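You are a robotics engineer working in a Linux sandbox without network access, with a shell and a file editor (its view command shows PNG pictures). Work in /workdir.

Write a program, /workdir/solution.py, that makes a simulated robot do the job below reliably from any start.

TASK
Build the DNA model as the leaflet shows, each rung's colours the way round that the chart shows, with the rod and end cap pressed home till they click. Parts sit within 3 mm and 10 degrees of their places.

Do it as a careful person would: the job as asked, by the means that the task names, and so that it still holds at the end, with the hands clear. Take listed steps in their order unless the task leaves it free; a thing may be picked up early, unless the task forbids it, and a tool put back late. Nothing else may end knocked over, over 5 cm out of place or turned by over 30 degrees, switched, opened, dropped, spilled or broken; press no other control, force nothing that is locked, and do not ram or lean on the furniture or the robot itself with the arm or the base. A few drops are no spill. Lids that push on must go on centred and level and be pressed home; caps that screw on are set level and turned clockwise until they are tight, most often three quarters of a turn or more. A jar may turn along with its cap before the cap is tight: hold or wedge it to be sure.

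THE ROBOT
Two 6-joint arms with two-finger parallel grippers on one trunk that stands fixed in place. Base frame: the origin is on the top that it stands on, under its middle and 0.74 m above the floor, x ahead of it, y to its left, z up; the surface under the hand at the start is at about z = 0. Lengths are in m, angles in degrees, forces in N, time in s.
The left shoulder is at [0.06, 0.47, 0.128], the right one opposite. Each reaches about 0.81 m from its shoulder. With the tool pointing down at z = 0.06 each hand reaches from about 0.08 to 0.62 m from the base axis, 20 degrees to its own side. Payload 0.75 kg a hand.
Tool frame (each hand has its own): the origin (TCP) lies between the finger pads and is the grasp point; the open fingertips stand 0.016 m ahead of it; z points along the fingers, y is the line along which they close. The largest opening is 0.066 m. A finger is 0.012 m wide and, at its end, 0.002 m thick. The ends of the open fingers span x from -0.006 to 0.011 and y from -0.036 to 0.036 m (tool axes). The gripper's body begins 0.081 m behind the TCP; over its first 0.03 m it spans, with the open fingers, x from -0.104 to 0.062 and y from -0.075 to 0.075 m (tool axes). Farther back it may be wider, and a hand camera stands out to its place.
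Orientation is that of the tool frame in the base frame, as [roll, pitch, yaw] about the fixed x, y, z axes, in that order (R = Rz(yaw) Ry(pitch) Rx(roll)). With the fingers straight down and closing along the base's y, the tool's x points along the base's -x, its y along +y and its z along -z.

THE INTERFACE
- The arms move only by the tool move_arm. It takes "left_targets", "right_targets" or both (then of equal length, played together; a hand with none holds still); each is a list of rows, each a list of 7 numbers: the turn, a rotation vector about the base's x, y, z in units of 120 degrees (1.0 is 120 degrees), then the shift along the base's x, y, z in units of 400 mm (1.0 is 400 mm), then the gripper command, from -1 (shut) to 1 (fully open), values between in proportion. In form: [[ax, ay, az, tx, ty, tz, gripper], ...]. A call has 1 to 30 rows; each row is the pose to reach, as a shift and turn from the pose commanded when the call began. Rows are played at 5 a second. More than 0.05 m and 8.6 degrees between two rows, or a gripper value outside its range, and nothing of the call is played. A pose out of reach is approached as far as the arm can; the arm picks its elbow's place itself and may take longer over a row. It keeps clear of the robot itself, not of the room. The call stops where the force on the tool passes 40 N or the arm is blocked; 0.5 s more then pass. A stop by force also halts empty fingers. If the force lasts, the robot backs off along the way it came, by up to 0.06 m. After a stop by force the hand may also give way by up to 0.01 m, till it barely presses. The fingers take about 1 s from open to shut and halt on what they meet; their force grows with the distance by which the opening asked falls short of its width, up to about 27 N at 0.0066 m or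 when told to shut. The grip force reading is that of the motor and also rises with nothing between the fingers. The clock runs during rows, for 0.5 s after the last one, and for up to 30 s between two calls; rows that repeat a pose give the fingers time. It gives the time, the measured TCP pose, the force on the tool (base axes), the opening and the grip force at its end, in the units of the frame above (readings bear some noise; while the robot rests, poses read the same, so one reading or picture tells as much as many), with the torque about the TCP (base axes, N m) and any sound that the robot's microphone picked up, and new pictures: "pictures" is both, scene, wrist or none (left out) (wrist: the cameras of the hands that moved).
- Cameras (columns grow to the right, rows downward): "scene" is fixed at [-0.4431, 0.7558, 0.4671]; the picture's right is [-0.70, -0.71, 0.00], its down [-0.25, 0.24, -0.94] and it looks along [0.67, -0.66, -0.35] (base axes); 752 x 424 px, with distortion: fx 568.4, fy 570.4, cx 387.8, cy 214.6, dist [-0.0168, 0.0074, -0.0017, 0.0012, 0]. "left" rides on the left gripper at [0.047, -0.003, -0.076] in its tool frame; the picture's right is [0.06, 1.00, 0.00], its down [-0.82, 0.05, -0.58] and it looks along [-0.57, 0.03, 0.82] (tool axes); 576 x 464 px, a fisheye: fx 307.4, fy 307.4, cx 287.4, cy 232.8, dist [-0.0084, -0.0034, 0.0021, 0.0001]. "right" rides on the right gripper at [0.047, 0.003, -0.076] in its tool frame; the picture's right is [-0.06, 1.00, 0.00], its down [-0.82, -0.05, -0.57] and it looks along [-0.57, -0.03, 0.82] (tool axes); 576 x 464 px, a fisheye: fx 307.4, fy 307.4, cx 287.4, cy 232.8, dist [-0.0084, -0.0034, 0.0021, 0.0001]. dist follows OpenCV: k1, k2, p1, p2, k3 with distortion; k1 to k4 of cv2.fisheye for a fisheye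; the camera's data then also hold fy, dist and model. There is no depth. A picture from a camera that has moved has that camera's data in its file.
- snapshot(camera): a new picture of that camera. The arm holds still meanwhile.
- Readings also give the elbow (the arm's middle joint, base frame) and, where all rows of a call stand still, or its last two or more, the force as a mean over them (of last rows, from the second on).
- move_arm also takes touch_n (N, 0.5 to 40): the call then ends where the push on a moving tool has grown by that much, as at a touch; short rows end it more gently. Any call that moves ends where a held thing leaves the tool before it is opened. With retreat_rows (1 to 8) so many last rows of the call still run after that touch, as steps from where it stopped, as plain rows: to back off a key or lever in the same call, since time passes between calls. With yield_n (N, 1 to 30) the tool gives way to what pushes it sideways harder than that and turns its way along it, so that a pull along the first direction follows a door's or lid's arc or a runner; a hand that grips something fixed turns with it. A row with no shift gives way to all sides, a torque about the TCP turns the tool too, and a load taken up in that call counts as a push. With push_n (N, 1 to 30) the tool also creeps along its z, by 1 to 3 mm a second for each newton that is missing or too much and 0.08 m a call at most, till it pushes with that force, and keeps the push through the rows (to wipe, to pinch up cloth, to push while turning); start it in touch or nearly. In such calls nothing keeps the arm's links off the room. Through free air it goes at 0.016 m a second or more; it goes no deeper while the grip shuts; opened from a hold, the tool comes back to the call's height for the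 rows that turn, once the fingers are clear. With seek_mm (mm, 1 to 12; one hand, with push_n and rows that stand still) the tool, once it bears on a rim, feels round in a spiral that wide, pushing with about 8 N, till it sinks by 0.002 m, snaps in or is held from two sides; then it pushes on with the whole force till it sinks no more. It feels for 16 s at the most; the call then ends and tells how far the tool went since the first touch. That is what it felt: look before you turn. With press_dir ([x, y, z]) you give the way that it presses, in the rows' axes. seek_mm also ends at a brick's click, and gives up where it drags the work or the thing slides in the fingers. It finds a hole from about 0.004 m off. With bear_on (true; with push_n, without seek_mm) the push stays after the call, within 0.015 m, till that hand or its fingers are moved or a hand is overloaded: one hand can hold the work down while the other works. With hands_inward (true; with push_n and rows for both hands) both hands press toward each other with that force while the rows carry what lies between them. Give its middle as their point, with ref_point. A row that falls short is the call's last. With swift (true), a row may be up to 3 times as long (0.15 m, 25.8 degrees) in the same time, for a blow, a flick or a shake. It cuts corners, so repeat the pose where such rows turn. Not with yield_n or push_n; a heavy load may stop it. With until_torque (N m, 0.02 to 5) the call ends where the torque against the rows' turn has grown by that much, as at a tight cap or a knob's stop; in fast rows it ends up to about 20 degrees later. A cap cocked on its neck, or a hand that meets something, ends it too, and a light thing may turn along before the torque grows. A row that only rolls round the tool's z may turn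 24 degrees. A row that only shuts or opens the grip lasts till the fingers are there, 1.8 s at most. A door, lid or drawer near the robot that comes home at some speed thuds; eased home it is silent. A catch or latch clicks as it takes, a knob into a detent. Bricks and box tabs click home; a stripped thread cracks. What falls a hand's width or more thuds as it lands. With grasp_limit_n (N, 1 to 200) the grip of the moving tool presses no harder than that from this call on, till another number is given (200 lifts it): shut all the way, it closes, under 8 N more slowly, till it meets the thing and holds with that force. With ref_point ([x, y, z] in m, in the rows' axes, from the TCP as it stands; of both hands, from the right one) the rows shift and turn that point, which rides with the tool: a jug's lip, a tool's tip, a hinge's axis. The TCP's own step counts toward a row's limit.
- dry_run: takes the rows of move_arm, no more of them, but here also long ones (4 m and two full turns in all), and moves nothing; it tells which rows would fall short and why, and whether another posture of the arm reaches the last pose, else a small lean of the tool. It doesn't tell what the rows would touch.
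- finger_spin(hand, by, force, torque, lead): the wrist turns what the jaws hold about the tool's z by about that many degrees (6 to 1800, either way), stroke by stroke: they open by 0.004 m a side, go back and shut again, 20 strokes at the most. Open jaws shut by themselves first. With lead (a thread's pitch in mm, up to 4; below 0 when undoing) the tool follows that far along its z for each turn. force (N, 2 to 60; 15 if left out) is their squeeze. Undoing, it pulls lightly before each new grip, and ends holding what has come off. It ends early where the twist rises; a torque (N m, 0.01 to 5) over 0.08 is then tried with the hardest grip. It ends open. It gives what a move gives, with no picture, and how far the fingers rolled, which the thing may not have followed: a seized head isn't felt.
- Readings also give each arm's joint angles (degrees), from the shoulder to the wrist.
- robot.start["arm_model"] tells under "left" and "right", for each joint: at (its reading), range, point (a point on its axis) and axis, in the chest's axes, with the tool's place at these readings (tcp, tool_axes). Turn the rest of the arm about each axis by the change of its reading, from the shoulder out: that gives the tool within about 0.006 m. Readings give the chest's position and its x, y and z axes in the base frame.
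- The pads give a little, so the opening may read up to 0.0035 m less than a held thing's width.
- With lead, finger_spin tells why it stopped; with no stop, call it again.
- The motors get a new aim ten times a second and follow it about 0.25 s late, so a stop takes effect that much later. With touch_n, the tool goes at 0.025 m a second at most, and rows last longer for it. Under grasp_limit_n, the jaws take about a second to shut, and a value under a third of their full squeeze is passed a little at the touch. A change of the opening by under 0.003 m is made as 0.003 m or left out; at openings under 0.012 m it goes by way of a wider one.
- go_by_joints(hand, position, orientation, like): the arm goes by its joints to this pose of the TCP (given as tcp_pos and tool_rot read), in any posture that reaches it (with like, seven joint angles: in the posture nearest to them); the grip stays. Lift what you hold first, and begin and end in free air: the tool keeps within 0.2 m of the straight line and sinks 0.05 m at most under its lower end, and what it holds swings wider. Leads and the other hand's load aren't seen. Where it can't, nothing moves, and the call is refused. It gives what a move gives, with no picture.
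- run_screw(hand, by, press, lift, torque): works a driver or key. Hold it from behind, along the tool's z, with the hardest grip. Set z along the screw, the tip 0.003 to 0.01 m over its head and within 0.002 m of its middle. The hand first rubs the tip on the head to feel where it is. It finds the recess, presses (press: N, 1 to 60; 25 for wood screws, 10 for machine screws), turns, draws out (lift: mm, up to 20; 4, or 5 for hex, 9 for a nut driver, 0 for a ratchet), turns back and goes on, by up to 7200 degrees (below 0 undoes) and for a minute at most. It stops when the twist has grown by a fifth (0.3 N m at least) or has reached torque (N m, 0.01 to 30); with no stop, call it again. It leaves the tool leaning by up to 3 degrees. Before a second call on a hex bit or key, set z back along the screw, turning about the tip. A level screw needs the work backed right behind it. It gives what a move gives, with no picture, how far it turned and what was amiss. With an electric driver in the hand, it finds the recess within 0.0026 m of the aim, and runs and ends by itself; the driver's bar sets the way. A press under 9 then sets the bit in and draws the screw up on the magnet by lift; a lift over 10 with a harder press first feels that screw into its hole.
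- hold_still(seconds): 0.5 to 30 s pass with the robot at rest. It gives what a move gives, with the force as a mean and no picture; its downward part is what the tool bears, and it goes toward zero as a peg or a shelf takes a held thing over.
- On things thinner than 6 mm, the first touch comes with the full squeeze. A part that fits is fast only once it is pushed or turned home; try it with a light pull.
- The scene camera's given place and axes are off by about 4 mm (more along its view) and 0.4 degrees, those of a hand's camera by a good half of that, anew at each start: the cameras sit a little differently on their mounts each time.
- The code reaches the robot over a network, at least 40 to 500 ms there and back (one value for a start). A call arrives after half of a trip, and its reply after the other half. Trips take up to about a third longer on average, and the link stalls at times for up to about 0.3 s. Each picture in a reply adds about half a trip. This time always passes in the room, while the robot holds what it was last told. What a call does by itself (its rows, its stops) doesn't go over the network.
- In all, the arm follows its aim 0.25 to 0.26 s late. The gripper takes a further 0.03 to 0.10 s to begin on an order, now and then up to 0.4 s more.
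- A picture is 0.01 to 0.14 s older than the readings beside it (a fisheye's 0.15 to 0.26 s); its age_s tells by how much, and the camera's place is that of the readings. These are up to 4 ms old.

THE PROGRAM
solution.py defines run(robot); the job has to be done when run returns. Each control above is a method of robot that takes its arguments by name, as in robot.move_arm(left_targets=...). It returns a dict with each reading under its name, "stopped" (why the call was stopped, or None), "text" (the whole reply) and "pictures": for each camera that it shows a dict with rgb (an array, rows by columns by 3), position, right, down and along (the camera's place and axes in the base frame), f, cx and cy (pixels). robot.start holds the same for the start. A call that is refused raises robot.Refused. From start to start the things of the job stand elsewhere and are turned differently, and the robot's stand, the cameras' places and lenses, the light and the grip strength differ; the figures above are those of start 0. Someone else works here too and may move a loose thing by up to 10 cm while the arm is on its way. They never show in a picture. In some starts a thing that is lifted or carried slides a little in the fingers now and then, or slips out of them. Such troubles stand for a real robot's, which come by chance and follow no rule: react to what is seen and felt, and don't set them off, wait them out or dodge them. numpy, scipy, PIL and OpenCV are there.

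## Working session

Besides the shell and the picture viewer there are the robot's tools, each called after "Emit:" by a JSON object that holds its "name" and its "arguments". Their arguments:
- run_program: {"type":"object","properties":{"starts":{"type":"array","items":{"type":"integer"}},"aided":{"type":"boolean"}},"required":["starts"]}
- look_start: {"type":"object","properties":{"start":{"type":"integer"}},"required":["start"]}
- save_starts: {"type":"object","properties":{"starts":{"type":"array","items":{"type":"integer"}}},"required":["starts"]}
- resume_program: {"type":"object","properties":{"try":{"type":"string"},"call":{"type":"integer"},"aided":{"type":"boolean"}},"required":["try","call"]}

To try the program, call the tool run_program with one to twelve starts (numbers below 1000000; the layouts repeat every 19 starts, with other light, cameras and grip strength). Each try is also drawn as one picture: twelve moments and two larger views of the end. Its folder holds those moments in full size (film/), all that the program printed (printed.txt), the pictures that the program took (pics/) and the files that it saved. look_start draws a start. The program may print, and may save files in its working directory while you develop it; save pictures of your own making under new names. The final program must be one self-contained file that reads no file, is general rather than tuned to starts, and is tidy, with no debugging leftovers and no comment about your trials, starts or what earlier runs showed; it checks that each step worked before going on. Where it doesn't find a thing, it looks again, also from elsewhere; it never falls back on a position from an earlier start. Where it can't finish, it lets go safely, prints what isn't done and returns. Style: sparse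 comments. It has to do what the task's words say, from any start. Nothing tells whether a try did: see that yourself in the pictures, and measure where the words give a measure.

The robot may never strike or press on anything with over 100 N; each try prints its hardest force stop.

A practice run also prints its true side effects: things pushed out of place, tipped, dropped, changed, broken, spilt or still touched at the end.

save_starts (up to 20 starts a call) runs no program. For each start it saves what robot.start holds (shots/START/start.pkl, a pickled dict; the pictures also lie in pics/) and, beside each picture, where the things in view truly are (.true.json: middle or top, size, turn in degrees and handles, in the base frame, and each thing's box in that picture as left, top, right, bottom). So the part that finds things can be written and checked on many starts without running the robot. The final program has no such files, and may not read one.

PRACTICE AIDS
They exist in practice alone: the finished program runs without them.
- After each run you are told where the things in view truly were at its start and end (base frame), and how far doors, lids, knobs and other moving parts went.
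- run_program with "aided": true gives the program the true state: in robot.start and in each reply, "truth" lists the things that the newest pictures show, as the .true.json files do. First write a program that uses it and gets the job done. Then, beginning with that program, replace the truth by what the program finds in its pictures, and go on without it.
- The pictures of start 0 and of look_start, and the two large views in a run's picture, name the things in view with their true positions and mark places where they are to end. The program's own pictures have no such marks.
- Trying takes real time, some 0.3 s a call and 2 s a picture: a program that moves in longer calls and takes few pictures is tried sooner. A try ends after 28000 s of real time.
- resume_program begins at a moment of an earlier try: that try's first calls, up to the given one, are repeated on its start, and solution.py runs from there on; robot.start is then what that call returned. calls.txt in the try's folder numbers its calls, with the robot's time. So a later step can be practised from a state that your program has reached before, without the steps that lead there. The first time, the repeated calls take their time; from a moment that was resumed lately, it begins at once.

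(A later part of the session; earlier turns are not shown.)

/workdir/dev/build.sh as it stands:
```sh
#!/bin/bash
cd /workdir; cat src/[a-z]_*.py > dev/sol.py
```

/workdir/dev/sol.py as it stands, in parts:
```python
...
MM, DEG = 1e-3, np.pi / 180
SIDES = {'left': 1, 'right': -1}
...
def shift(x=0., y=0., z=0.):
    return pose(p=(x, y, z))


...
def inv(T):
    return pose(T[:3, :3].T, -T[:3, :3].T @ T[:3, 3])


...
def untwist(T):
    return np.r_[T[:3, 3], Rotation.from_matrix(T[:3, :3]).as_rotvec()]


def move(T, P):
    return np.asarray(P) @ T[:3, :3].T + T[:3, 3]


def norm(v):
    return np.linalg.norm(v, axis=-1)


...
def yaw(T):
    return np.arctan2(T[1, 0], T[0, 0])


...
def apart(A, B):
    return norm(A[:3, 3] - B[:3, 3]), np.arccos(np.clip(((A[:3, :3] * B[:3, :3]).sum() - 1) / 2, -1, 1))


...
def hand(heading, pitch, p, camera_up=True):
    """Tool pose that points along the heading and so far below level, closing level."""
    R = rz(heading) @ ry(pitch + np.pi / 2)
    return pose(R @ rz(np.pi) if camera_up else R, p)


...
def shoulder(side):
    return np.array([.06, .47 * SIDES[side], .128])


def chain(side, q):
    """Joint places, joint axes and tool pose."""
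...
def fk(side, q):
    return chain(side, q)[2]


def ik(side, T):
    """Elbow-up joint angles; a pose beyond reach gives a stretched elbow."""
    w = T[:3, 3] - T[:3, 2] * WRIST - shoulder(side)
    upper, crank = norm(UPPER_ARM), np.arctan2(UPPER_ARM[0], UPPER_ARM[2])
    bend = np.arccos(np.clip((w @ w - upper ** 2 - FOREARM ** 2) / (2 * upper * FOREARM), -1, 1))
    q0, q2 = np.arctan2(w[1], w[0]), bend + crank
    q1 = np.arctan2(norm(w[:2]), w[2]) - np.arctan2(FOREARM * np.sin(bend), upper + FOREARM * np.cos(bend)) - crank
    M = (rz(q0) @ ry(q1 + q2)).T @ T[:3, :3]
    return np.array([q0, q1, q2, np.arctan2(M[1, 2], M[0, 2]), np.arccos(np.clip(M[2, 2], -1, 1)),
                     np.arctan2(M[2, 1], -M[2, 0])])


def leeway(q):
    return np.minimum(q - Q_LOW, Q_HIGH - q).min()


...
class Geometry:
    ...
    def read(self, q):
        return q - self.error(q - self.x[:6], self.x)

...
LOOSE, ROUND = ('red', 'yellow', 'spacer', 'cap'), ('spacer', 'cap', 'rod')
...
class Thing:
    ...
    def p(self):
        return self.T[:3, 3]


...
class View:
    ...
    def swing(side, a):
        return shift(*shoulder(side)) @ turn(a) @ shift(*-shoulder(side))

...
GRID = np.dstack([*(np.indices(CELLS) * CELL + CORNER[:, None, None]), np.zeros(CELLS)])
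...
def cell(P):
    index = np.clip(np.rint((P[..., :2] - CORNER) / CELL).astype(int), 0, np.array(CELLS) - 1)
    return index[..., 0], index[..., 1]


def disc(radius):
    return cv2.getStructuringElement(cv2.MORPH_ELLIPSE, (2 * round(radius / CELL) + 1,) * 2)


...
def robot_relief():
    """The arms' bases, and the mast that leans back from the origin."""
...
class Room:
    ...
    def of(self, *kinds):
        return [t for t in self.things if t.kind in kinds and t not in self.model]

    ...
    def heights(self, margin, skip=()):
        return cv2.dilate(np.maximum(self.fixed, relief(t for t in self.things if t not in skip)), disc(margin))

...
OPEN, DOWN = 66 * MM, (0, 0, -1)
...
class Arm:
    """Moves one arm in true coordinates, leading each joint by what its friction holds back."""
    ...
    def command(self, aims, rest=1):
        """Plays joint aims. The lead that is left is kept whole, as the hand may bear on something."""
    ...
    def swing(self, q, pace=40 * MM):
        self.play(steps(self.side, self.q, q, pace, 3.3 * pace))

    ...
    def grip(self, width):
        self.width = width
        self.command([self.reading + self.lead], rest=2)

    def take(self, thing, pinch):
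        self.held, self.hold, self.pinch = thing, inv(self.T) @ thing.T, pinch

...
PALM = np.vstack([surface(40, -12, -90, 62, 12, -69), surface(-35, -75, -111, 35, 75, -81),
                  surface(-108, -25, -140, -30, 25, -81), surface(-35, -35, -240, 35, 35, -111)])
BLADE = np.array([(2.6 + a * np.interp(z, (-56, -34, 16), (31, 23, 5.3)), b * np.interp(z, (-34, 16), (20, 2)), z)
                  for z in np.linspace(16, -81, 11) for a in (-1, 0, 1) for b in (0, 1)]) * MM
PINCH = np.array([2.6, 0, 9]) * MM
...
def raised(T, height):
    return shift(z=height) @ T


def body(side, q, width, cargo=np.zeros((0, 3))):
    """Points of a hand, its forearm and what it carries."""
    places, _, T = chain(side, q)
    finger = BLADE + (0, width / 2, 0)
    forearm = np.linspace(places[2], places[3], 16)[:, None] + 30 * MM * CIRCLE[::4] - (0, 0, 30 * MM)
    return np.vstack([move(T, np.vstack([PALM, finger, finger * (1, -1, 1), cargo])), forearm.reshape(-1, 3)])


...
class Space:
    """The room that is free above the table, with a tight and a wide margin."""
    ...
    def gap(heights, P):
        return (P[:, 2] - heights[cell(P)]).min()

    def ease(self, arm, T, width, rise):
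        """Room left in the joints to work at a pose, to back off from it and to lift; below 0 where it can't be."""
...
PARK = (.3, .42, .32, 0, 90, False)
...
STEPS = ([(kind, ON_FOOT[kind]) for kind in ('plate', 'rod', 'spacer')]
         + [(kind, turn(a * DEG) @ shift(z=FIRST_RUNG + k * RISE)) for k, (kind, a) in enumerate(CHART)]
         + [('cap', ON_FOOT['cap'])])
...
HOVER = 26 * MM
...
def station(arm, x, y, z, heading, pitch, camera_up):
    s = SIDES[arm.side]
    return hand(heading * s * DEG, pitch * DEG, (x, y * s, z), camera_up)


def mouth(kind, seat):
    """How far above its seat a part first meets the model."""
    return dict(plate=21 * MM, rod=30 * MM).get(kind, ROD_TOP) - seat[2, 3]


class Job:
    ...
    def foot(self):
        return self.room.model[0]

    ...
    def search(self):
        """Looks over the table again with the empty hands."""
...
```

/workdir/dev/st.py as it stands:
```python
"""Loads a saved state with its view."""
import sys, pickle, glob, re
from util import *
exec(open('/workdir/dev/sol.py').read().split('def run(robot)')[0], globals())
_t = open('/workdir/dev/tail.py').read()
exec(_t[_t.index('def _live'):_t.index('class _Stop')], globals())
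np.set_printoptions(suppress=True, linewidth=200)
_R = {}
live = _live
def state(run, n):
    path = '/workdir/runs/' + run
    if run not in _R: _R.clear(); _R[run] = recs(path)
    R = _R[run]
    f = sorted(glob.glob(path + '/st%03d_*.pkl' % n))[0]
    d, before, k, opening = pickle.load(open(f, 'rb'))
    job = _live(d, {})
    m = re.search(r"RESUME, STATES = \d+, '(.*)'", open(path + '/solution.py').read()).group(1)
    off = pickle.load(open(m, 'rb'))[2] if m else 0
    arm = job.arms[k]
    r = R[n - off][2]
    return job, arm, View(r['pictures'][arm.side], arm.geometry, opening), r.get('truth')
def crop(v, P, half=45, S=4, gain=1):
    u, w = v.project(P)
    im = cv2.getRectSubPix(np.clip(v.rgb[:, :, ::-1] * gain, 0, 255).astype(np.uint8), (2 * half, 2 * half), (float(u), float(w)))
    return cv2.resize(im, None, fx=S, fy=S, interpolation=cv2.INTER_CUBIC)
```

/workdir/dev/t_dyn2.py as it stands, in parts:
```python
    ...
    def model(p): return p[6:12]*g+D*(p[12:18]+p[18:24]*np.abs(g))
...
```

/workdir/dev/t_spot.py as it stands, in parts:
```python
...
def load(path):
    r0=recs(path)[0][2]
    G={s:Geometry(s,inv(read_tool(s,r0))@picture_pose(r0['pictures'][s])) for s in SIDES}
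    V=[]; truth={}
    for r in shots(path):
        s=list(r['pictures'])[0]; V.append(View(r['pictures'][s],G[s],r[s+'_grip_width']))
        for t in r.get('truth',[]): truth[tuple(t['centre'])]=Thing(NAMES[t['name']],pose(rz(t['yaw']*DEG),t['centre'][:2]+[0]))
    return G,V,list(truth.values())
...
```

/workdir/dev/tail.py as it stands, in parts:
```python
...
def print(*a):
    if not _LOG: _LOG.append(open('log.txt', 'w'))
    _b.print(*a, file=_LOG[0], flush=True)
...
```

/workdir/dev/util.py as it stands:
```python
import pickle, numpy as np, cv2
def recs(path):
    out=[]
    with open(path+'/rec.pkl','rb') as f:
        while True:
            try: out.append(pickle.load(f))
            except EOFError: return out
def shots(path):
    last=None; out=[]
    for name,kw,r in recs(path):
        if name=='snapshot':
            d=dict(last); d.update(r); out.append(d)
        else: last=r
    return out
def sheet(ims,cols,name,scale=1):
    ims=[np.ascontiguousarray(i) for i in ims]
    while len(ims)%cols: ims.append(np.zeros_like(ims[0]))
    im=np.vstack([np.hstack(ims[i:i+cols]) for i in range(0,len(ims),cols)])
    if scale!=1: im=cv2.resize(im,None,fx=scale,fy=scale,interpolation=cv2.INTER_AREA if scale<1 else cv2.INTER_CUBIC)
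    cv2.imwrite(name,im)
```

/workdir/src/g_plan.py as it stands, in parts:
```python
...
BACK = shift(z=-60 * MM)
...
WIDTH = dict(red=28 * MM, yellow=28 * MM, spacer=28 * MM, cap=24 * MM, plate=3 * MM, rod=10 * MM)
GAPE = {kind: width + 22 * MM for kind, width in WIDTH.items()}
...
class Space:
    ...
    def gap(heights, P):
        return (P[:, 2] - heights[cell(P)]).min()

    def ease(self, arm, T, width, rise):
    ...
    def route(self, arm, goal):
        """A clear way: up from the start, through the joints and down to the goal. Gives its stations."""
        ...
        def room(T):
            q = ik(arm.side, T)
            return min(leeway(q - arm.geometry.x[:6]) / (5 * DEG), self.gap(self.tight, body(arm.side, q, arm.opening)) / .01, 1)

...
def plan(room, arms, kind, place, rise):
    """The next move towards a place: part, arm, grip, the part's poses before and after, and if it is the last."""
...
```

```bash
cd /workdir/dev; cat > q.py <<'E'
from st import *
import re
out=pickle.load(open('/workdir/runs/017_start6/probe.pkl','rb'))
for s,q,t in out:
    if 'body' in t or 'stretched' in t:
        n=int(re.search(r'\(row (\d+)',t).group(1))-1
        pl,_,T=chain(s,q[n]); print(s,(q[n]/DEG).round(),'tcp',T[:3,3].round(3),'wrist',pl[3].round(3),t[30:140])
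k=0
for s,q,t in out:
    if 'joint' in t and k<14:
        k+=1
        n=int(re.search(r'\(row (\d+)',t).group(1))-1
        print(s,n,(q[max(n-1,0)]/DEG).round(),(q[n]/DEG).round(),(q[-1]/DEG).round(),t[t.index('('):][:110])
# closest accepted
L=[]
for s,q,t in out:
    if t.startswith('every'):
        pl,_,T=chain(s,q[-1]); L.append((round(q[-1][2]/DEG),round(q[-1][4]/DEG),T[:3,3].round(3),pl[3].round(3),s))
for l in sorted(L,key=lambda l:-l[0])[:25]: print(l)
E
python q.py
```

```text
right [  71.   19.   58.  -27.   76. -117.] tcp [0.319 0.003 0.298] wrist [ 0.208 -0.047  0.456] ow 8 (row 8: the arm is stretched; short by 0.059 m and 277.0 degrees; another posture of the arm reaches the 
right [  75.   26.   45.  -11.   78. -122.] tcp [0.247 0.068 0.301] wrist [ 0.184 -0.019  0.469] ow 7 (row 7: the arm is stretched; short by 0.08 m and 283.0 degrees; another posture of the arm reaches the l
right [ 16.  -4. 155.  51.  56.  34.] tcp [ 0.17  -0.305  0.02 ] wrist [ 0.239 -0.42   0.168] ow 20 (row 20: the arm would meet the robot's body; short by 0.015 m and 0.0 degrees; no clear posture reaches
right [ 14. -31. 156.  -0.  55. -28.] tcp [ 0.199 -0.435  0.045] wrist [ 0.199 -0.435  0.245] ow 19, 20 (row 19: the arm would meet the robot's body; short by 0.028 m and 0.0 degrees; no clear posture rea
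right 8 [ 74. -13. 100. -34.  78. -98.] [  82.  -15.  102.  -39.   75. -112.] [ 82.  10. 135. -73.  39. -55.] (row 9: joint 6 at its end (1 is at the shoulder); short by 0.009 m and 54.0 degrees; another posture of the a
right 7 [  64.   22.   45.   -6.  103. -118.] [  72.   26.   39.   -7.  103. -136.] [  80.   26.   44.   -7.   97. -153.] (row 8: joint 5 at its end (1 is at the shoulder); short by 0.051 m and 249.0 degrees; another posture of the 
right 6 [  54.    8.   72.  -10.   74. -103.] [  61.   10.   70.  -11.   69. -121.] [  77.   30.  100.  -52.   16. -115.] (row 7: joint 5 at its end (1 is at the shoulder); short by 0.044 m and 215.0 degrees; another posture of the 
right 7 [ 66.   0.  84. -27.  77. -94.] [  75.    1.   84.  -31.   73. -108.] [  83.    1.   88.  -35.   66. -120.] (row 8: joint 6 at its end (1 is at the shoulder); short by 0.013 m and 59.0 degrees; another posture of the a
right 7 [ 66. -14.  99. -25.  74. -97.] [  74.  -15.  101.  -29.   70. -111.] [  82.  -17.  107.  -34.   62. -124.] (row 8: joint 6 at its end (1 is at the shoulder); short by 0.009 m and 53.0 degrees; another posture of the a
right 8 [110. -28. 111. -35. 113. -62.] [122. -31. 115. -39. 115. -71.] [122. -30. 133. -36.  99. -58.] (row 9: joint 6 at its end (1 is at the shoulder); short by 0.008 m and 96.0 degrees; another posture of the a
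right 8 [  55.   27.   35.   -0.  117. -113.] [  61.   31.   29.   -0.  119. -129.] [  61.   30.   87.   -0.   63. -129.] (row 9: joint 5, 6 at its end (1 is at the shoulder); short by 0.009 m and 55.0 degrees; another posture of th
right 7 [  73.  -14.   96.  -15.   81. -105.] [  83.  -16.   98.  -18.   78. -122.] [  92.   -2.  136.  -42.   29. -105.] (row 8: joint 6 at its end (1 is at the shoulder); short by 0.008 m and 51.0 degrees; another posture of the a
right 8 [  69.  -22.  107.  -31.   74. -106.] [  77.  -24.  110.  -35.   70. -121.] [ 77.  -3. 144. -73.  35. -65.] (row 9: joint 6 at its end (1 is at the shoulder); short by 0.007 m and 44.0 degrees; another posture of the a
right 8 [ 80. -19. 100. -26.  91. -94.] [  90.  -20.  102.  -29.   90. -107.] [ 90. -20. 121. -30.  73. -97.] (row 9: joint 6 at its end (1 is at the shoulder); short by 0.007 m and 64.0 degrees; another posture of the a
right 8 [ 89.  -0.  78. -14. 103. -79.] [100.   0.  77. -15. 103. -89.] [100.  13. 117. -19.  52. -74.] (row 9: joint 6 at its end (1 is at the shoulder); short by 0.016 m and 90.0 degrees; another posture of the a
right 8 [ 83.  -8.  94. -37.  87. -88.] [  92.   -8.   95.  -41.   85. -100.] [ 92.  10. 126. -57.  52. -61.] (row 9: joint 6 at its end (1 is at the shoulder); short by 0.011 m and 68.0 degrees; another posture of the a
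right 8 [ 87. -10.  96. -37.  93. -81.] [ 97. -10.  98. -42.  92. -92.] [ 97.  13. 130. -56.  54. -48.] (row 9: joint 6 at its end (1 is at the shoulder); short by 0.012 m and 77.0 degrees; another posture of the a
right 8 [104.   1.  84. -36. 109. -64.] [116.   1.  84. -40. 110. -73.] [116.  21. 116. -40.  70. -41.] (row 9: joint 6 at its end (1 is at the shoulder); short by 0.02 m and 103.0 degrees; another posture of the a
(158, 39, array([ 0.128, -0.301,  0.02 ]), array([ 0.152, -0.346,  0.213]), 'right')
(156, 45, array([ 0.063, -0.225,  0.05 ]), array([ 0.151, -0.326,  0.198]), 'right')
(156, 45, array([ 0.251, -0.315,  0.05 ]), array([ 0.117, -0.309,  0.198]), 'right')
(153, 55, array([0.205, 0.407, 0.05 ]), array([0.205, 0.407, 0.25 ]), 'left')
(152, 45, array([ 0.05 , -0.287,  0.02 ]), array([ 0.05 , -0.287,  0.22 ]), 'right')
(152, 45, array([ 0.231, -0.418,  0.02 ]), array([ 0.231, -0.418,  0.22 ]), 'right')
(152, 30, array([ 0.112, -0.247,  0.02 ]), array([ 0.12 , -0.298,  0.213]), 'right')
(152, 58, array([ 0.215, -0.303,  0.12 ]), array([ 0.204, -0.436,  0.268]), 'right')
(151, 45, array([ 0.077, -0.285,  0.02 ]), array([ 0.077, -0.285,  0.22 ]), 'right')
(150, 45, array([ 0.252, -0.282,  0.02 ]), array([ 0.119, -0.27 ,  0.168]), 'right')
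(150, 54, array([0.232, 0.445, 0.05 ]), array([0.232, 0.445, 0.25 ]), 'left')
(150, 61, array([0.081, 0.274, 0.12 ]), array([0.135, 0.358, 0.293]), 'left')
(149, 45, array([0.036, 0.275, 0.02 ]), array([0.036, 0.275, 0.22 ]), 'left')
(148, 91, array([ 0.184, -0.396,  0.2  ]), array([ 0.089, -0.49 ,  0.348]), 'right')
(148, 65, array([ 0.177, -0.377,  0.05 ]), array([ 0.228, -0.374,  0.243]), 'right')
(148, 63, array([ 0.118, -0.246,  0.12 ]), array([ 0.192, -0.357,  0.268]), 'right')
(148, 32, array([ 0.244, -0.244,  0.12 ]), array([ 0.2  , -0.37 ,  0.268]), 'right')
(148, 58, array([0.183, 0.267, 0.05 ]), array([0.253, 0.381, 0.198]), 'left')
(147, 54, array([ 0.095, -0.268,  0.02 ]), array([ 0.191, -0.295,  0.193]), 'right')
(146, 61, array([ 0.087, -0.268,  0.05 ]), array([ 0.183, -0.295,  0.223]), 'right')
(146, 44, array([ 0.265, -0.405,  0.02 ]), array([ 0.265, -0.405,  0.22 ]), 'right')
(146, 89, array([ 0.064, -0.326,  0.12 ]), array([ 0.196, -0.343,  0.268]), 'right')
(146, 76, array([ 0.001, -0.349,  0.12 ]), array([ 0.001, -0.349,  0.32 ]), 'right')
(146, 66, array([ 0.197, -0.409,  0.05 ]), array([ 0.244, -0.386,  0.243]), 'right')
(146, 50, array([ 0.072, -0.235,  0.02 ]), array([ 0.165, -0.27 ,  0.193]), 'right')
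```

```bash
cd /workdir; cat > dev/probe2.py <<'E'

def run(robot):
    import pickle
    out = []
    dice = np.random.default_rng(1)
    fixed = cv2.dilate(robot_relief(), disc(4 * MM))
    for side, count in (('right', 400), ('left', 100)):
        arm = Arm(robot, side)
        s = SIDES[side]
        arm.swing(ik(side, station(arm, .33, .3, .3, -30, 80, True)))
        arm.command([arm.reading])
        q0, T0 = arm.reading, fk(side, arm.reading)
        def ok(q):
            P = body(side, q, .05)
            near = min(norm(P[:, :2] - shoulder(side)[:2]).min() - .15, norm(P[:, :2]).min() - .11)
            return leeway(q) > 2 * DEG and Space.gap(fixed, P) > 0 and near < 0
        for k in range(count):
            while True:
                T = hand(dice.uniform(-180, 180) * DEG, dice.choice([48, 48, 48, 60, 75, 90]) * DEG, (dice.uniform(-.02, .3), s * dice.uniform(-.2, .6), dice.choice([.02, .02, .02, .05, .12, .2, .28])), True)
                q = ik(side, T)
                if not ok(q): continue
                up = ik(side, raised(T, .3 - T[2, 3]))
                qs = list(np.linspace(q0, up, 10)[1:]) + [ik(side, raised(T, z)) for z in np.linspace(.3 - T[2, 3], 0, 16)[1:]]
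                if min(map(leeway, qs)) > 0 and np.abs(up - q).max() < 70 * DEG and max(apart(fk(side, q), T0)[1] for q in qs) < 170 * DEG: break
            rows = [[*untwist(fk(side, q) @ inv(T0))[3:] / (120 * DEG), *(fk(side, q) - T0)[:3, 3] / .4, .5] for q in qs]
            try: r = robot.dry_run(**{side + '_targets': np.array(rows).tolist()})
            except robot.Refused as e: r = dict(text='refused ' + str(e))
            out.append((side, np.array(qs), r['text']))
        arm.swing(ik(side, station(arm, *PARK)))
    pickle.dump(out, open('probe.pkl', 'wb'))
E
dev/build.sh; cat dev/sol.py dev/probe2.py > solution.py
cd dev; cat > q.py <<'E'
from st import *
for run in ('016_start10','016_start8'):
    R=recs('/workdir/runs/'+run)
    for i,(name,kw,r) in enumerate(R):
        for k,v in kw.items():
            if k.endswith('targets'):
                v=np.array(v); a=norm(v[:,:3])*120
                if a.max()>172: print(run,i,a.round(),r['stopped'],round(r['time']-[x for x in R[:i] if 'time' in x[2]][-1][2]['time'],1),len(v))
E
python q.py
```

```text
016_start10 21 [  4.   8.  16.  23.  30.  38.  45.  53.  60.  67.  75.  82.  89.  97. 104. 112. 119. 126. 134. 141. 148. 156. 163. 170. 177. 175. 168. 161. 154. 147.] None 7.0 30
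016_start10 26 [  8.  15.  23.  30.  38.  45.  53.  60.  67.  75.  82.  89.  96. 103. 111. 118. 125. 132. 138. 145. 152. 159. 166. 172. 179. 175. 168. 162. 156. 156.] None 7.0 30
016_start10 44 [  8.  16.  23.  30.  38.  45.  52.  60.  67.  75.  82.  89.  97. 104. 111. 119. 126. 133. 141. 148. 155. 163. 170. 177. 175. 168. 161. 154. 147. 140.] None 7.0 30
016_start10 49 [  8.  16.  23.  30.  38.  45.  53.  60.  67.  75.  82.  89.  96. 103. 111. 118. 125. 132. 139. 145. 152. 159. 166. 172. 179. 175. 168. 162. 156. 156.] None 7.2 30
016_start10 97 [  8.  15.  23.  30.  37.  44.  52.  59.  66.  73.  80.  88.  95. 102. 109. 116. 123. 129. 136. 143. 150. 157. 163. 170. 176. 177. 171. 164. 158. 152.] None 6.7 30
016_start10 99 [  6.  12.  18.  24.  30.  36.  42.  48.  55.  61.  68.  74.  81.  87.  94. 101. 108. 115. 122. 129. 136. 143. 150. 158. 165. 172. 180. 180.] None 6.4 28
016_start10 103 [  8.  15.  22.  30.  37.  44.  51.  58.  65.  72.  79.  86.  92.  99. 106. 112. 119. 125. 131. 138. 144. 150. 156. 162. 168. 173. 179. 179.] None 6.3 28
016_start10 225 [  8.  16.  23.  31.  38.  46.  53.  61.  68.  75.  83.  90.  97. 105. 112. 119. 126. 134. 141. 148. 155. 162. 169. 176. 177. 171. 164. 157. 150. 144.] None 6.8 30
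016_start10 269 [  5.  11.  16.  22.  27.  33.  39.  45.  51.  57.  63.  70.  76.  83.  89.  96. 103. 109. 116. 123. 130. 137. 144. 152. 159. 166. 173. 179. 172. 165.] None 6.9 30
016_start10 292 [  4.   8.  16.  23.  31.  38.  45.  53.  60.  68.  75.  82.  90.  97. 104. 112. 119. 126. 133. 141. 148. 155. 162. 169. 176. 177. 170. 163. 156. 149.] None 6.8 30
016_start10 294 [  5.  10.  16.  21.  26.  32.  38.  44.  50.  56.  62.  68.  75.  81.  88.  94. 101. 108. 115. 122. 129. 136. 143. 151. 158. 165. 173. 180. 180.] None 6.6 29
016_start10 356 [  8.  15.  23.  30.  37.  44.  52.  59.  66.  73.  81.  88.  95. 102. 109. 116. 124. 131. 138. 145. 152. 159. 166. 173. 180. 174. 167. 167.] None 6.3 28
016_start10 403 [  8.  15.  22.  30.  37.  44.  52.  59.  66.  73.  81.  88.  95. 102. 110. 117. 124. 131. 138. 145. 152. 159. 165. 172. 179. 175. 168. 162. 156. 150.] None 6.7 30
016_start10 426 [  4.   8.  16.  23.  31.  38.  45.  53.  60.  68.  75.  82.  90.  97. 104. 112. 119. 126. 134. 141. 148. 155. 162. 169. 177. 176. 169. 162. 155. 149.] None 6.7 30
016_start10 428 [  5.  10.  15.  20.  25.  31.  36.  42.  48.  54.  60.  67.  73.  80.  87.  94. 100. 107. 115. 122. 129. 136. 144. 151. 159. 166. 174. 178. 178.] None 6.6 29
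016_start10 465 [  7.  14.  21.  28.  35.  41.  48.  55.  62.  69.  76.  83.  91.  98. 105. 112. 119. 126. 133. 141. 148. 155. 162. 169. 177. 176. 169. 162. 155. 155.] None 6.7 30
016_start10 488 [  8.  16.  23.  30.  38.  45.  52.  60.  67.  74.  82.  89.  96. 103. 111. 118. 125. 132. 139. 146. 153. 160. 167. 174. 179. 172. 165. 158. 158.] None 6.5 29
016_start8 21 [  4.   8.  16.  23.  31.  38.  45.  53.  60.  67.  75.  82.  90.  97. 104. 112. 119. 126. 134. 141. 148. 156. 163. 170. 178. 175. 168. 161. 154. 147.] None 6.8 30
016_start8 26 [  8.  15.  23.  30.  38.  45.  53.  60.  67.  75.  82.  89.  96. 104. 111. 118. 125. 132. 139. 146. 152. 159. 166. 172. 179. 175. 168. 162. 156. 156.] None 6.8 30
016_start8 44 [  4.   8.  16.  23.  31.  38.  45.  53.  60.  67.  75.  82.  90.  97. 104. 112. 119. 126. 134. 141. 148. 156. 163. 170. 177. 175. 168. 161. 154. 147.] None 6.8 30
016_start8 49 [  8.  15.  23.  30.  38.  45.  53.  60.  67.  75.  82.  89.  96. 103. 110. 118. 125. 131. 138. 145. 152. 159. 165. 172. 179. 175. 169. 162. 156. 156.] None 6.8 30
016_start8 51 [  7.  13.  20.  26.  33.  39.  46.  53.  60.  66.  73.  80.  87.  94. 101. 108. 115. 122. 129. 136. 143. 151. 158. 165. 172. 179. 179.] None 15.5 27
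016_start8 100 [  8.  15.  22.  30.  37.  44.  51.  58.  65.  73.  80.  86.  93. 100. 107. 114. 121. 127. 134. 140. 147. 153. 160. 166. 172. 179. 175. 169. 169.] None 6.5 29
016_start8 156 [  7.  14.  21.  28.  35.  42.  49.  56.  63.  71.  78.  85.  92.  99. 107. 114. 121. 128. 135. 142. 149. 156. 163. 170. 177. 177. 170. 170.] None 6.2 28
016_start8 181 [  8.  16.  23.  31.  38.  46.  53.  60.  67.  75.  82.  89.  96. 103. 109. 116. 123. 129. 136. 142. 148. 154. 161. 166. 172. 178. 177. 171. 166. 161.] None 6.6 30
016_start8 262 [  8.  16.  23.  30.  38.  45.  52.  60.  67.  74.  81.  89.  96. 103. 110. 117. 124. 131. 138. 145. 152. 158. 165. 172. 178. 175. 168. 168.] None 6.2 28
016_start8 301 [  8.  15.  22.  30.  37.  44.  52.  59.  66.  73.  80.  87.  94. 102. 109. 115. 122. 129. 136. 143. 149. 156. 163. 169. 175. 178. 172. 172.] None 6.2 28
016_start8 310 [  8.  15.  22.  29.  36.  44.  51.  58.  65.  73.  80.  87.  95. 102. 109. 116. 124. 131. 138. 146. 153. 160. 168. 175. 175.] None 5.6 25
016_start8 338 [  6.  12.  18.  25.  31.  37.  44.  50.  56.  63.  69.  76.  82.  89.  95. 102. 108. 115. 122. 128. 135. 141. 148. 154. 161. 167. 174. 180. 173. 167.] None 6.6 30
016_start8 375 [  7.  14.  20.  27.  34.  40.  47.  54.  61.  68.  75.  82.  89.  96. 103. 110. 117. 125. 132. 139. 146. 153. 161. 168. 175. 175.] None 6.3 26
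016_start8 400 [  8.  16.  23.  30.  38.  45.  53.  60.  67.  74.  82.  89.  95. 102. 109. 115. 122. 128. 134. 141. 146. 152. 158. 163. 168. 174. 178. 177. 173. 168.] None 6.6 30
016_start8 432 [  8.  15.  21.  28.  35.  42.  49.  56.  63.  70.  77.  85.  92.  99. 106. 113. 120. 127. 134. 142. 149. 156. 163. 170. 177. 176. 169. 162. 155. 148.] None 6.8 30
016_start8 457 [  8.  15.  22.  29.  36.  43.  50.  58.  65.  72.  79.  86.  94. 101. 108. 115. 123. 130. 137. 144. 151. 159. 166. 173. 180. 172. 165. 158. 151. 144.] None 6.6 30
```

Emit:
{"name": "run_program", "arguments": {"starts": [6], "aided": true}}

```text
start 6: the program ran to its end; ended at 118 s after 506 calls; force stops 0; side effects: none; picture: runs/018_start6/film.png
truly, at the start (base frame, m): model foot middle [0.244, -0.025, 0.017], turned -81.0 degrees; black spacer middle [0.406, 0.411, 0.01], turned -71.0 degrees; red and green rung middle [0.269, -0.253, 0.012], turned -178.0 degrees; red and green rung middle [0.222, 0.24, 0.012], turned 30.0 degrees; yellow and blue rung middle [0.138, 0.347, 0.012], turned 170.0 degrees; yellow and blue rung middle [0.42, -0.033, 0.012], turned -144.0 degrees; yellow and blue rung middle [0.265, -0.546, 0.012], turned 178.0 degrees; red and green rung middle [0.219, 0.138, 0.012], turned 7.0 degrees; yellow and blue rung middle [0.402, -0.146, 0.012], turned 158.0 degrees; red and green rung middle [0.422, 0.091, 0.012], turned 169.0 degrees; red and green rung middle [0.381, 0.254, 0.012], turned -114.0 degrees; yellow and blue rung middle [0.237, -0.163, 0.012], turned 167.0 degrees; yellow and blue rung middle [0.435, -0.276, 0.012], turned -32.0 degrees; red and green rung middle [0.171, -0.352, 0.012], turned 132.0 degrees; name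 plate middle [0.355, -0.381, 0.043], turned 1.0 degrees; centre rod middle [0.428, -0.38, 0.13], turned -89.0 degrees
truly, at the end (base frame, m): model foot middle [0.244, -0.025, 0.017], turned -81.0 degrees; black spacer middle [0.406, 0.411, 0.01], turned -71.0 degrees; red and green rung middle [0.269, -0.253, 0.012], turned -178.0 degrees; red and green rung middle [0.222, 0.24, 0.012], turned 30.0 degrees; yellow and blue rung middle [0.138, 0.347, 0.012], turned 170.0 degrees; yellow and blue rung middle [0.42, -0.033, 0.012], turned -144.0 degrees; yellow and blue rung middle [0.265, -0.546, 0.012], turned 178.0 degrees; red and green rung middle [0.219, 0.138, 0.012], turned 7.0 degrees; yellow and blue rung middle [0.402, -0.146, 0.012], turned 158.0 degrees; red and green rung middle [0.422, 0.091, 0.012], turned 169.0 degrees; red and green rung middle [0.381, 0.254, 0.012], turned -114.0 degrees; yellow and blue rung middle [0.237, -0.163, 0.012], turned 167.0 degrees; yellow and blue rung middle [0.435, -0.276, 0.012], turned -32.0 degrees; red and green rung middle [0.171, -0.352, 0.012], turned 132.0 degrees; name plate middle [0.355, -0.381, 0.043], turned 1.0 degrees; centre rod middle [0.428, -0.38, 0.13], turned -89.0 degrees
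```

```bash
cd /workdir/dev; cat > q.py <<'E'
from st import *
import re,collections
out=pickle.load(open('/workdir/runs/018_start6/probe.pkl','rb'))
print(collections.Counter(m for _,_,t in out for m in re.findall(r'row \d+: ([^;]*);',t)))
good,bad=[],[]
for s,q,t in out:
    if 'body' in t:
        n=int(re.search(r'\(row (\d+)',t).group(1))-1
        sh=float(re.search(r'short by ([\d.]+)',t).group(1))
        bad.append((s,q[n],sh,n,q[n-1])); good+= [(s,x) for x in q[8:n]]
    elif t.startswith('every'): good+=[(s,x) for x in q[8:]]
print(len(good),len(bad))
pickle.dump((good,bad),open('/tmp/gb.pkl','wb'))
for s,q,sh,n,_ in bad[:45]:
    pl,_,T=chain(s,q); b=move(inv(T),shoulder(s)); b0=move(inv(T),shoulder(s)*(1,1,0))
    print(s[0],n,(q/DEG).round(),'tcp',T[:3,3].round(3),'wr',pl[3].round(3),sh,'shoulder in tool',(b/MM).round(),(b0/MM).round())
E
python q.py
```

```text
Counter({'joint 6 at its end (1 is at the shoulder)': 285, "the arm would meet the robot's body": 4, 'the arm is stretched': 1})
3411 4
r 21 [ 98. -28. 147.   9.  74.  32.] tcp [ 0.011 -0.343  0.083] wr [ 0.034 -0.297  0.276] 0.017 shoulder in tool [  99. -101.  -20.] [  66. -101.  104.]
r 21 [106. -21. 148. -12.  64. -40.] tcp [ 0.055 -0.315  0.057] wr [ 0.009 -0.291  0.25 ] 0.016 shoulder in tool [ 93. 135. -48.] [ 59. 135.  75.]
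r 21 [ 42. -20. 147. -13.  64. -43.] tcp [ 0.204 -0.394  0.057] wr [ 0.203 -0.342  0.25 ] 0.007 shoulder in tool [ 89. 146. -49.] [ 56. 146.  74.]
r 20 [ 95. -19. 146. -21.  76. -35.] tcp [ 0.119 -0.338  0.076] wr [ 0.042 -0.274  0.249] 0.014 shoulder in tool [ 60. 139. -26.] [ -4. 139.  85.]
```

```bash
cd /workdir/dev; cat > q.py <<'E'
from st import *
import re
good,bad=pickle.load(open('/tmp/gb.pkl','rb'))
out=pickle.load(open('/workdir/runs/017_start6/probe.pkl','rb'))
for s,q,t in out:
    if 'body' in t:
        n=int(re.search(r'\(row (\d+)',t).group(1))-1
        bad.append((s,q[n],float(re.search(r'short by ([\d.]+)',t).group(1)),n,0))
    elif t.startswith('every'): good+=[(s,x) for x in q[8:]]
bad.append(('right',np.array([89.6,-1.5,144.4,-28.2,74.2,-27.4])*DEG,0,0,0))
def d(s,q):
    P=move(fk(s,q),PALM)-shoulder(s); F=move(fk(s,q),np.vstack([BLADE+(0,.025,0),BLADE*(1,-1,1)-(0,.025,0)]))-shoulder(s)
    col=lambda P: norm(np.c_[P[:,:2],np.maximum(P[:,2],0)]).min()
    return np.array([norm(P).min(),col(P),norm(F).min(),col(F)])/MM
for s,q,sh,*_ in bad: print(d(s,q).round(),sh)
G=np.array([d(s,q) for s,q in good])
for k in range(4): print(np.sort(G[:,k])[:20].round())
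E
python q.py
```

```text
[93. 93. 93. 93.] 0.017
[ 89.  89. 109. 108.] 0.016
[ 94.  94. 116. 115.] 0.007
[ 88.  88. 101. 101.] 0.014
[107. 104. 145. 134.] 0.015
[85. 85. 96. 96.] 0.028
[104. 104. 123. 118.] 0
[61. 70. 79. 85. 86. 86. 86. 88. 89. 91. 91. 92. 93. 94. 94. 94. 94. 95. 95. 96.]
[61. 70. 79. 85. 86. 86. 86. 86. 88. 91. 91. 92. 93. 94. 94. 94. 94. 95. 95. 96.]
[ 85.  87.  87.  89.  92.  93.  94.  94.  95.  98.  98. 100. 101. 101. 101. 102. 103. 104. 104. 104.]
[ 85.  87.  87.  89.  92.  93.  94.  94.  95.  98.  98. 100. 101. 101. 101. 102. 103. 104. 104. 104.]
```

```bash
cd /workdir; python - <<'E'
s=open('dev/probe2.py').read()
s=s.replace("""        arm.swing(ik(side, station(arm, .33, .3, .3, -30, 80, True)))
        arm.command([arm.reading])
""","").replace(" and max(apart(fk(side, q), T0)[1] for q in qs) < 170 * DEG","").replace("        arm.swing(ik(side, station(arm, *PARK)))\n","")
s=s.replace("""            try: r =""","""            rows = np.array(rows)
            for a, b in zip(rows, rows[1:]):
                if a[:3] @ b[:3] < -.5: b[:3] *= 1 - 3 / norm(b[:3])
            try: r =""")
s=s.replace("np.linspace(q0, up, 10)","np.linspace(q0, up, 15)").replace("- .15,","- .135,")
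open('dev/probe2.py','w').write(s)
E
cat dev/sol.py dev/probe2.py > solution.py
```

```text
(no output)
```

Emit:
{"name": "run_program", "arguments": {"starts": [6], "aided": true}}

```text
start 6: the program ran to its end; ended at 85 s after 500 calls; force stops 0; side effects: none; picture: runs/019_start6/film.png
truly, at the start (base frame, m): model foot middle [0.244, -0.025, 0.017], turned -81.0 degrees; black spacer middle [0.406, 0.411, 0.01], turned -71.0 degrees; red and green rung middle [0.269, -0.253, 0.012], turned -178.0 degrees; red and green rung middle [0.222, 0.24, 0.012], turned 30.0 degrees; yellow and blue rung middle [0.138, 0.347, 0.012], turned 170.0 degrees; yellow and blue rung middle [0.42, -0.033, 0.012], turned -144.0 degrees; yellow and blue rung middle [0.265, -0.546, 0.012], turned 178.0 degrees; red and green rung middle [0.219, 0.138, 0.012], turned 7.0 degrees; yellow and blue rung middle [0.402, -0.146, 0.012], turned 158.0 degrees; red and green rung middle [0.422, 0.091, 0.012], turned 169.0 degrees; red and green rung middle [0.381, 0.254, 0.012], turned -114.0 degrees; yellow and blue rung middle [0.237, -0.163, 0.012], turned 167.0 degrees; yellow and blue rung middle [0.435, -0.276, 0.012], turned -32.0 degrees; red and green rung middle [0.171, -0.352, 0.012], turned 132.0 degrees; name plate middle [0.355, -0.381, 0.043], turned 1.0 degrees; centre rod middle [0.428, -0.38, 0.13], turned -89.0 degrees
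truly, at the end (base frame, m): model foot middle [0.244, -0.025, 0.017], turned -81.0 degrees; black spacer middle [0.406, 0.411, 0.01], turned -71.0 degrees; red and green rung middle [0.269, -0.253, 0.012], turned -178.0 degrees; red and green rung middle [0.222, 0.24, 0.012], turned 30.0 degrees; yellow and blue rung middle [0.138, 0.347, 0.012], turned 170.0 degrees; yellow and blue rung middle [0.42, -0.033, 0.012], turned -144.0 degrees; yellow and blue rung middle [0.265, -0.546, 0.012], turned 178.0 degrees; red and green rung middle [0.219, 0.138, 0.012], turned 7.0 degrees; yellow and blue rung middle [0.402, -0.146, 0.012], turned 158.0 degrees; red and green rung middle [0.422, 0.091, 0.012], turned 169.0 degrees; red and green rung middle [0.381, 0.254, 0.012], turned -114.0 degrees; yellow and blue rung middle [0.237, -0.163, 0.012], turned 167.0 degrees; yellow and blue rung middle [0.435, -0.276, 0.012], turned -32.0 degrees; red and green rung middle [0.171, -0.352, 0.012], turned 132.0 degrees; name plate middle [0.355, -0.381, 0.043], turned 1.0 degrees; centre rod middle [0.428, -0.38, 0.13], turned -89.0 degrees
```

```bash
cd /workdir/dev; cat > q.py <<'E'
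from st import *
import re,collections
out=pickle.load(open('/workdir/runs/019_start6/probe.pkl','rb'))
print(collections.Counter(m for _,_,t in out for m in re.findall(r'row \d+: ([^;]*);',t)))
good,bad=[],[]
for s,q,t in out:
    if 'body' in t:
        n=int(re.search(r'\(row (\d+)',t).group(1))-1
        bad.append((s,q[n],float(re.search(r'short by ([\d.]+)',t).group(1)))); good+= [(s,x) for x in q[13:n]]
    elif t.startswith('every'): good+=[(s,x) for x in q[13:]]
def d(s,q):
    P=np.vstack([move(fk(s,q),PALM),move(fk(s,q),np.vstack([BLADE+(0,.025,0),BLADE*(1,-1,1)-(0,.025,0)]))])
    return np.array([norm(P-shoulder(s)).min(),norm((P-shoulder(s))[:,:2]).min(),norm(P[:,:2]).min()])/MM
print(len(good),len(bad))
for s,q,sh in sorted(bad,key=lambda b:-d(*b[:2])[0])[:20]: print(s,d(s,q).round(),sh,(q/DEG).round(),fk(s,q)[:3,3].round(3))
G=np.array([d(s,q) for s,q in good])
for k in range(3): print(np.sort(G[:,k])[:20].round())
E
python q.py
```

```text
Counter({"the arm would meet the robot's body": 20, 'the arm is stretched': 1})
7931 20
left [112. 101. 269.] 0.019 [-49. -16. 159. -54.  32. -75.] [0.129 0.259 0.02 ]
left [101.  94. 379.] 0.011 [-26. -26. 146.   8.  74.  28.] [0.196 0.433 0.083]
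left [101.  99. 316.] 0.021 [-39. -13. 150.  16.  52.  46.] [0.218 0.398 0.02 ]
right [ 97.  97. 530.] 0.011 [-40. -22. 152.  -0.  51. -82.] [ 0.193 -0.582  0.039]
right [ 94.  88. 502.] 0.018 [-18. -24. 146. -11.  70. -39.] [ 0.19  -0.55   0.076]
left [ 93.  93. 511.] 0.021 [ 26. -23. 152.  -0.  51. -81.] [0.213 0.543 0.039]
right [ 93.  82. 213.] 0.017 [ 98. -28. 147.   9.  74.  32.] [ 0.011 -0.343  0.083]
right [ 92.  89. 520.] 0.01 [-49. -20. 149.  29.  68.  48.] [ 0.218 -0.518  0.067]
right [ 90.  80. 506.] 0.011 [-41. -26. 161.  45.  36.  89.] [ 0.257 -0.532  0.039]
right [ 87.  80. 337.] 0.018 [ 31. -26. 147.  12.  69.  43.] [ 0.164 -0.363  0.076]
left [ 87.  87. 458.] 0.005 [ 11. -27. 152.  18.  56.  82.] [0.212 0.551 0.057]
left [ 86.  86. 546.] 0.015 [ 86. -16. 155. -43.  66. -42.] [0.193 0.584 0.057]
right [ 81.  80. 344.] 0.003 [ 30. -27. 154. -19.  52. -89.] [ 0.228 -0.43   0.05 ]
right [ 81.  81. 234.] 0.011 [ 78. -25. 155.  35.  59.  61.] [-0.006 -0.308  0.057]
right [ 81.  75. 309.] 0.004 [ 37. -32. 149.  -0.  63. -62.] [ 0.187 -0.376  0.076]
right [ 80.  78. 316.] 0.012 [ 25. -14. 151.  34.  75.  35.] [ 0.115 -0.327  0.067]
right [ 80.  79. 245.] 0.003 [ 84. -20. 153. -38.  73. -42.] [ 0.189 -0.37   0.076]
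left [ 77.  76. 493.] 0.011 [ 28. -30. 154.  18.  56.  85.] [0.175 0.588 0.057]
right [ 77.  77. 456.] 0.008 [-34. -26. 160.  53.  56.  59.] [ 0.258 -0.444  0.067]
right [ 76.  76. 393.] 0.006 [ 23. -21. 154. -39.  73. -44.] [ 0.209 -0.537  0.076]
[74. 77. 78. 79. 81. 81. 82. 82. 83. 83. 84. 84. 84. 85. 85. 86. 86. 86. 86. 86.]
[0. 0. 0. 0. 0. 0. 0. 0. 0. 0. 0. 0. 0. 0. 0. 0. 0. 0. 0. 0.]
[2. 2. 2. 2. 2. 2. 2. 2. 2. 2. 2. 2. 2. 2. 2. 2. 4. 4. 4. 4.]
```

```bash
cd /workdir; python - <<'E'
s=open('src/g_plan.py').read()
s=s.replace("""        return (P[:, 2] - heights[cell(P)]).min()
""","""        own = norm(np.abs(P) - shoulder('left')).min() - 115 * MM
        return min((P[:, 2] - heights[cell(P)]).min(), own)
""")
open('src/g_plan.py','w').write(s)
E
dev/build.sh; cd dev; cat > t_plan.py <<'E'
from st import *
import time,copy,builtins
def load(run,k=0):
    job=live(pickle.load(open('/workdir/runs/%s/ck%02d.pkl'%(run,k),'rb'))[0],{})
    return job
def setT(arm,T): arm.reading=arm.geometry.read(ik(arm.side,T))
def go(R,a,T):
    t=time.time(); w=Space(R,[a.held]).route(a,T); setT(a,T)
    return '%d/%.1fs'%(len(w),time.time()-t)
def sim(job,verb=False,routes=True):
    R,arms=job.room,job.arms; foot=R.model[0]; n=0; worst=0; fails=[]
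    for kind,seat in STEPS[len(R.model)-1:]:
        for k in range(4):
            t=time.time(); rise=mouth(kind,seat)+HOVER
            try: part,arm,grip,A,B,last=plan(R,arms,kind,foot.T@seat,rise)
            except Trouble as e:
                fails.append((len(R.model)-1,kind,str(e))); part=R.of(kind)[0]; part.T=foot.T@seat; R.model.append(part); break
            t=time.time()-t; worst=max(worst,t)
            part.T=A; r1=r2=''
            try:
                if routes:
                    arm.opening=OPEN; r1=go(R,arm,A@grip.T@BACK); setT(arm,A@grip.T); arm.take(part,grip); arm.opening=WIDTH[kind]; arm.width=0
                    if kind not in LOOSE: setT(arm,raised(arm.T,.035))
                    r2=go(R,arm,raised(B@grip.T,rise if last else .025))
            except Trouble as e: fails.append((len(R.model)-1,kind,str(e)))
            arm.held=None; setT(arm,B@grip.T@BACK); part.T=B; arm.opening=arm.width=GAPE[kind]
            if verb: builtins.print('    ',kind,arm.side,grip.name,A[:2,3].round(3),'->',B[:2,3].round(3),last,'%.1fs'%t,r1,r2)
            if last: R.model.append(part); break
            n+=1
        else: fails.append((len(R.model)-1,kind,'loop')); part.T=foot.T@seat; R.model.append(part)
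    return 'foot %s %d relays %d worst %.1fs %s'%(foot.p[:2].round(3),yaw(foot.T)/DEG,n,worst,fails)
import st; st.print=lambda *a:None
RUNS=['008_start2']+['013_start%d'%k for k in (1,5,13)]+['016_start%d'%k for k in (6,7,8,10,11,12)]
if __name__=='__main__':
    for run in sys.argv[1:] or RUNS:
        job=load(run); job.room.fixed=np.maximum(np.where(norm(GRID)<.15,0,job.room.fixed),robot_relief()).astype(np.float32)
        builtins.print(run,sim(job,len(sys.argv)>1),flush=True)
E
time python t_plan.py
```

```text
008_start2 foot [ 0.241 -0.007] -95 relays 3 worst 3.4s []
013_start1 foot [ 0.272 -0.003] -83 relays 2 worst 0.3s []
013_start5 foot [0.137 0.047] -89 relays 6 worst 0.2s []
013_start13 foot [ 0.247 -0.018] 106 relays 3 worst 0.1s []
016_start6 foot [ 0.246 -0.025] -80 relays 3 worst 0.1s []
016_start7 foot [ 0.251 -0.06 ] -87 relays 6 worst 0.2s []
016_start8 foot [ 0.328 -0.137] -93 relays 10 worst 4.3s []
016_start10 foot [ 0.185 -0.088] -15 relays 4 worst 0.6s []
016_start11 foot [ 0.444 -0.056] -84 relays 7 worst 1.2s [(4, 'red', 'its place is out of reach'), (9, 'yellow', 'its place is out of reach'), (14, 'red', 'its place is out of reach')]
016_start12 foot [ 0.227 -0.041] 0 relays 6 worst 0.4s [(0, 'plate', 'no way to take it')]
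real	1m24.329s
user	1m24.003s
sys	0m0.104s
```

```bash
cd /workdir/dev; cat > q.py <<'E'
from t_plan import *
print=builtins.print
R=recs('/workdir/runs/016_start11'); m=R[0][2]['arm_model']['right']
print([ (j['range']) for j in m['joints']] if 'joints' in m else m)
job=load('016_start11'); sp=Space(job.room,job.room.things)
print([ (a.geometry.x[:6]/DEG).round(1) for a in job.arms])
for xy in ((.444,-.056),(.47,0),(.4,.1),(.33,-.137),(.25,0),(.137,.047)):
  for z in (.046,.222):
    for arm in job.arms:
        s=''
        for h in range(-180,180,4):
            e=sp.ease(arm,hand(h*DEG,48*DEG,(*xy,z+.0125))@shift(*-PINCH),.05,.281-z)
            s+='.' if e<=0 else '%x'%(e/DEG)
        print(xy,z,arm.side[0],s[:45],s[45:],sep='\t')
E
python q.py
```

```text
{'at': [39.16, 2.08, 0.0, 80.38, 0.09, 98.75, 38.88], 'range': [[-175.0, 175.0], [-104.0, 70.0], [0.0, 0.0], [2.0, 178.0], [-175.0, 175.0], [-105.0, 126.0], [-175.0, 175.0]], 'point': [[0.06, -0.47, -0.048], [0.06, -0.47, 0.0], [0.06, -0.47, 0.0], [0.1146, -0.4256, 0.2977], [0.2683, -0.3003, 0.3239], [0.3452, -0.2377, 0.3371], [0.3434, -0.239, 0.2324]], 'axis': [[0.0, 0.0, 1.0], [-0.6315, 0.7754, 0.0], [0.0, 0.0, 0.0], [-0.6315, 0.7754, 0.0], [0.7687, 0.626, 0.1313], [-0.6317, 0.7752, 0.0016], [-0.0173, -0.012, -0.9998]], 'slides': [False, False, False, False, False, False, False], 'tcp': [0.3418, -0.2401, 0.1374], 'tool_axes': [[-0.9999, -0.0042, 0.0166], [-0.0044, 0.9999, -0.012], [-0.0165, -0.012, -0.9998]]}
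[array([ 0. , -0.2, -0.1, -1.7, -1.7, -3.8]), array([ 0.6,  0. , -0.1, -3.3,  0. ,  1.9])]
(0.444, -0.056)	0.046	l	.............................................	.............................................Traceback (most recent call last):
  File "/workdir/dev/q.py", line 13, in <module>
    s+='.' if e<=0 else '%x'%(e/DEG)
                        ~~~~^^~~~~~~
TypeError: %x format: an integer is required, not numpy.float64
```

```bash
cd /workdir/dev; sed -i "s/'%x'%(e\/DEG)/'%x'%int(e\/DEG)/; /^R=recs/d; /^print(\[ (j/d" q.py; python q.py
```

```text
[array([ 0. , -0.2, -0.1, -1.7, -1.7, -3.8]), array([ 0.6,  0. , -0.1, -3.3,  0. ,  1.9])]
(0.444, -0.056)	0.046	l	.............................................	.............................................
(0.444, -0.056)	0.046	r	..........................................8ee	eeeeeed93......38beeeeeeeed3.................
(0.444, -0.056)	0.222	l	.............................................	.............................................
(0.444, -0.056)	0.222	r	..........................................8ee	eeeeeee93......39eeeeeeeeed3.................
(0.47, 0)	0.046	l	.........................7dea50......059b4...	.............................................
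(0.47, 0)	0.046	r	.............................................	....4bb62.......48dd7........................
(0.47, 0)	0.222	l	.........................7dea50......059b4...	.............................................
(0.47, 0)	0.222	r	.............................................	....4bb62.......48dd7........................
(0.4, 0.1)	0.046	l	............49eeeeeeeeeeeeeda62......48ceeeee	eeeeeeeeb6...................................
(0.4, 0.1)	0.046	r	.............................................	.............................................
(0.4, 0.1)	0.222	l	............28deeeeeeeeeeeeeed70.....4aeeeeee	eeeeeeeea4...................................
(0.4, 0.1)	0.222	r	.............................................	.............................................
(0.33, -0.137)	0.046	l	.............................................	.............................................
(0.33, -0.137)	0.046	r	.................................36adeeeeeeee	eeeeeed951.......37beeeeeeeeeeeeeeeb841......
(0.33, -0.137)	0.222	l	.............................................	.............................................
(0.33, -0.137)	0.222	r	.................................047beeeeeeee	eeeeeeeee70....18eeeeeeeeeeeeeeeeec952.......
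(0.25, 0)	0.046	l	.......29eeeeeeeeeeeeed962......59deeeeeeeeee	eee92........................................
(0.25, 0)	0.046	r	.........................................2bee	eeeeeeeeeeeb740.....047beeeeeeeeeeeeeb2......
(0.25, 0)	0.222	l	.......18deeeeeeeeeeeeeec6......5beeeeeeeeeee	eed81........................................
(0.25, 0)	0.222	r	.........................................2aee	eeeeeeeeeeeec60.....4aeeeeeeeeeeeeeeea2......
(0.137, 0.047)	0.046	l	037adeeeeeeeeeeeeeec840.....037beeee77.......	.............................................
(0.137, 0.047)	0.046	r	.............................................	.......................037aeeeeeeeeeeeeb.....
(0.137, 0.047)	0.222	l	.148beeeeeeeeeeeeeeeee81....07deeeeeeeeeeeee7	.............................................
(0.137, 0.047)	0.222	r	.............................................	........7eeeeeee82.....17deeeeeeeeeeeeeb.....
```

```bash
cd /workdir; cat > dev/probe3.py <<'E'

def run(robot):
    side = 'right'
    arm = Arm(robot, side)
    q0, T0 = arm.reading, fk(side, arm.reading)
    base = np.array([40, 20, 80, 10, 70, 0]) * DEG
    for j, end, others in ((5, 179, {}), (5, -179, {}), (4, 131, {}), (4, 2, {}), (2, 8, {1: 60, 4: 65}), (2, 8, {1: 45, 4: 85}), (1, 76, {2: 30}), (2, 179, {1: -10, 4: 30})):
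        a = base.copy()
        for k, v in others.items(): a[k] = v * DEG
        a[j] = (end - np.sign(end * DEG - a[j]) * 18) * DEG
        b = a.copy(); b[j] = end * DEG
        qs = list(np.linspace(q0, a, 12)[1:]) + list(np.linspace(a, b, 19)[1:])
        rows = np.array([[*untwist(fk(side, q) @ inv(T0))[3:] / (120 * DEG), *(fk(side, q) - T0)[:3, 3] / .4, .5] for q in qs])
        for u, v in zip(rows, rows[1:]):
            if u[:3] @ v[:3] < -.5: v[:3] *= 1 - 3 / norm(v[:3])
        t = robot.dry_run(right_targets=rows.tolist())['text']
        import re
        m = re.search(r'\(row (\d+): ([^;]*);[^;]*', t)
        print(j, end, (round(qs[int(m.group(1)) - 1][j] / DEG), m.group(0)) if m else t)
E
cat dev/sol.py dev/probe3.py > solution.py
```

```text
(no output)
```

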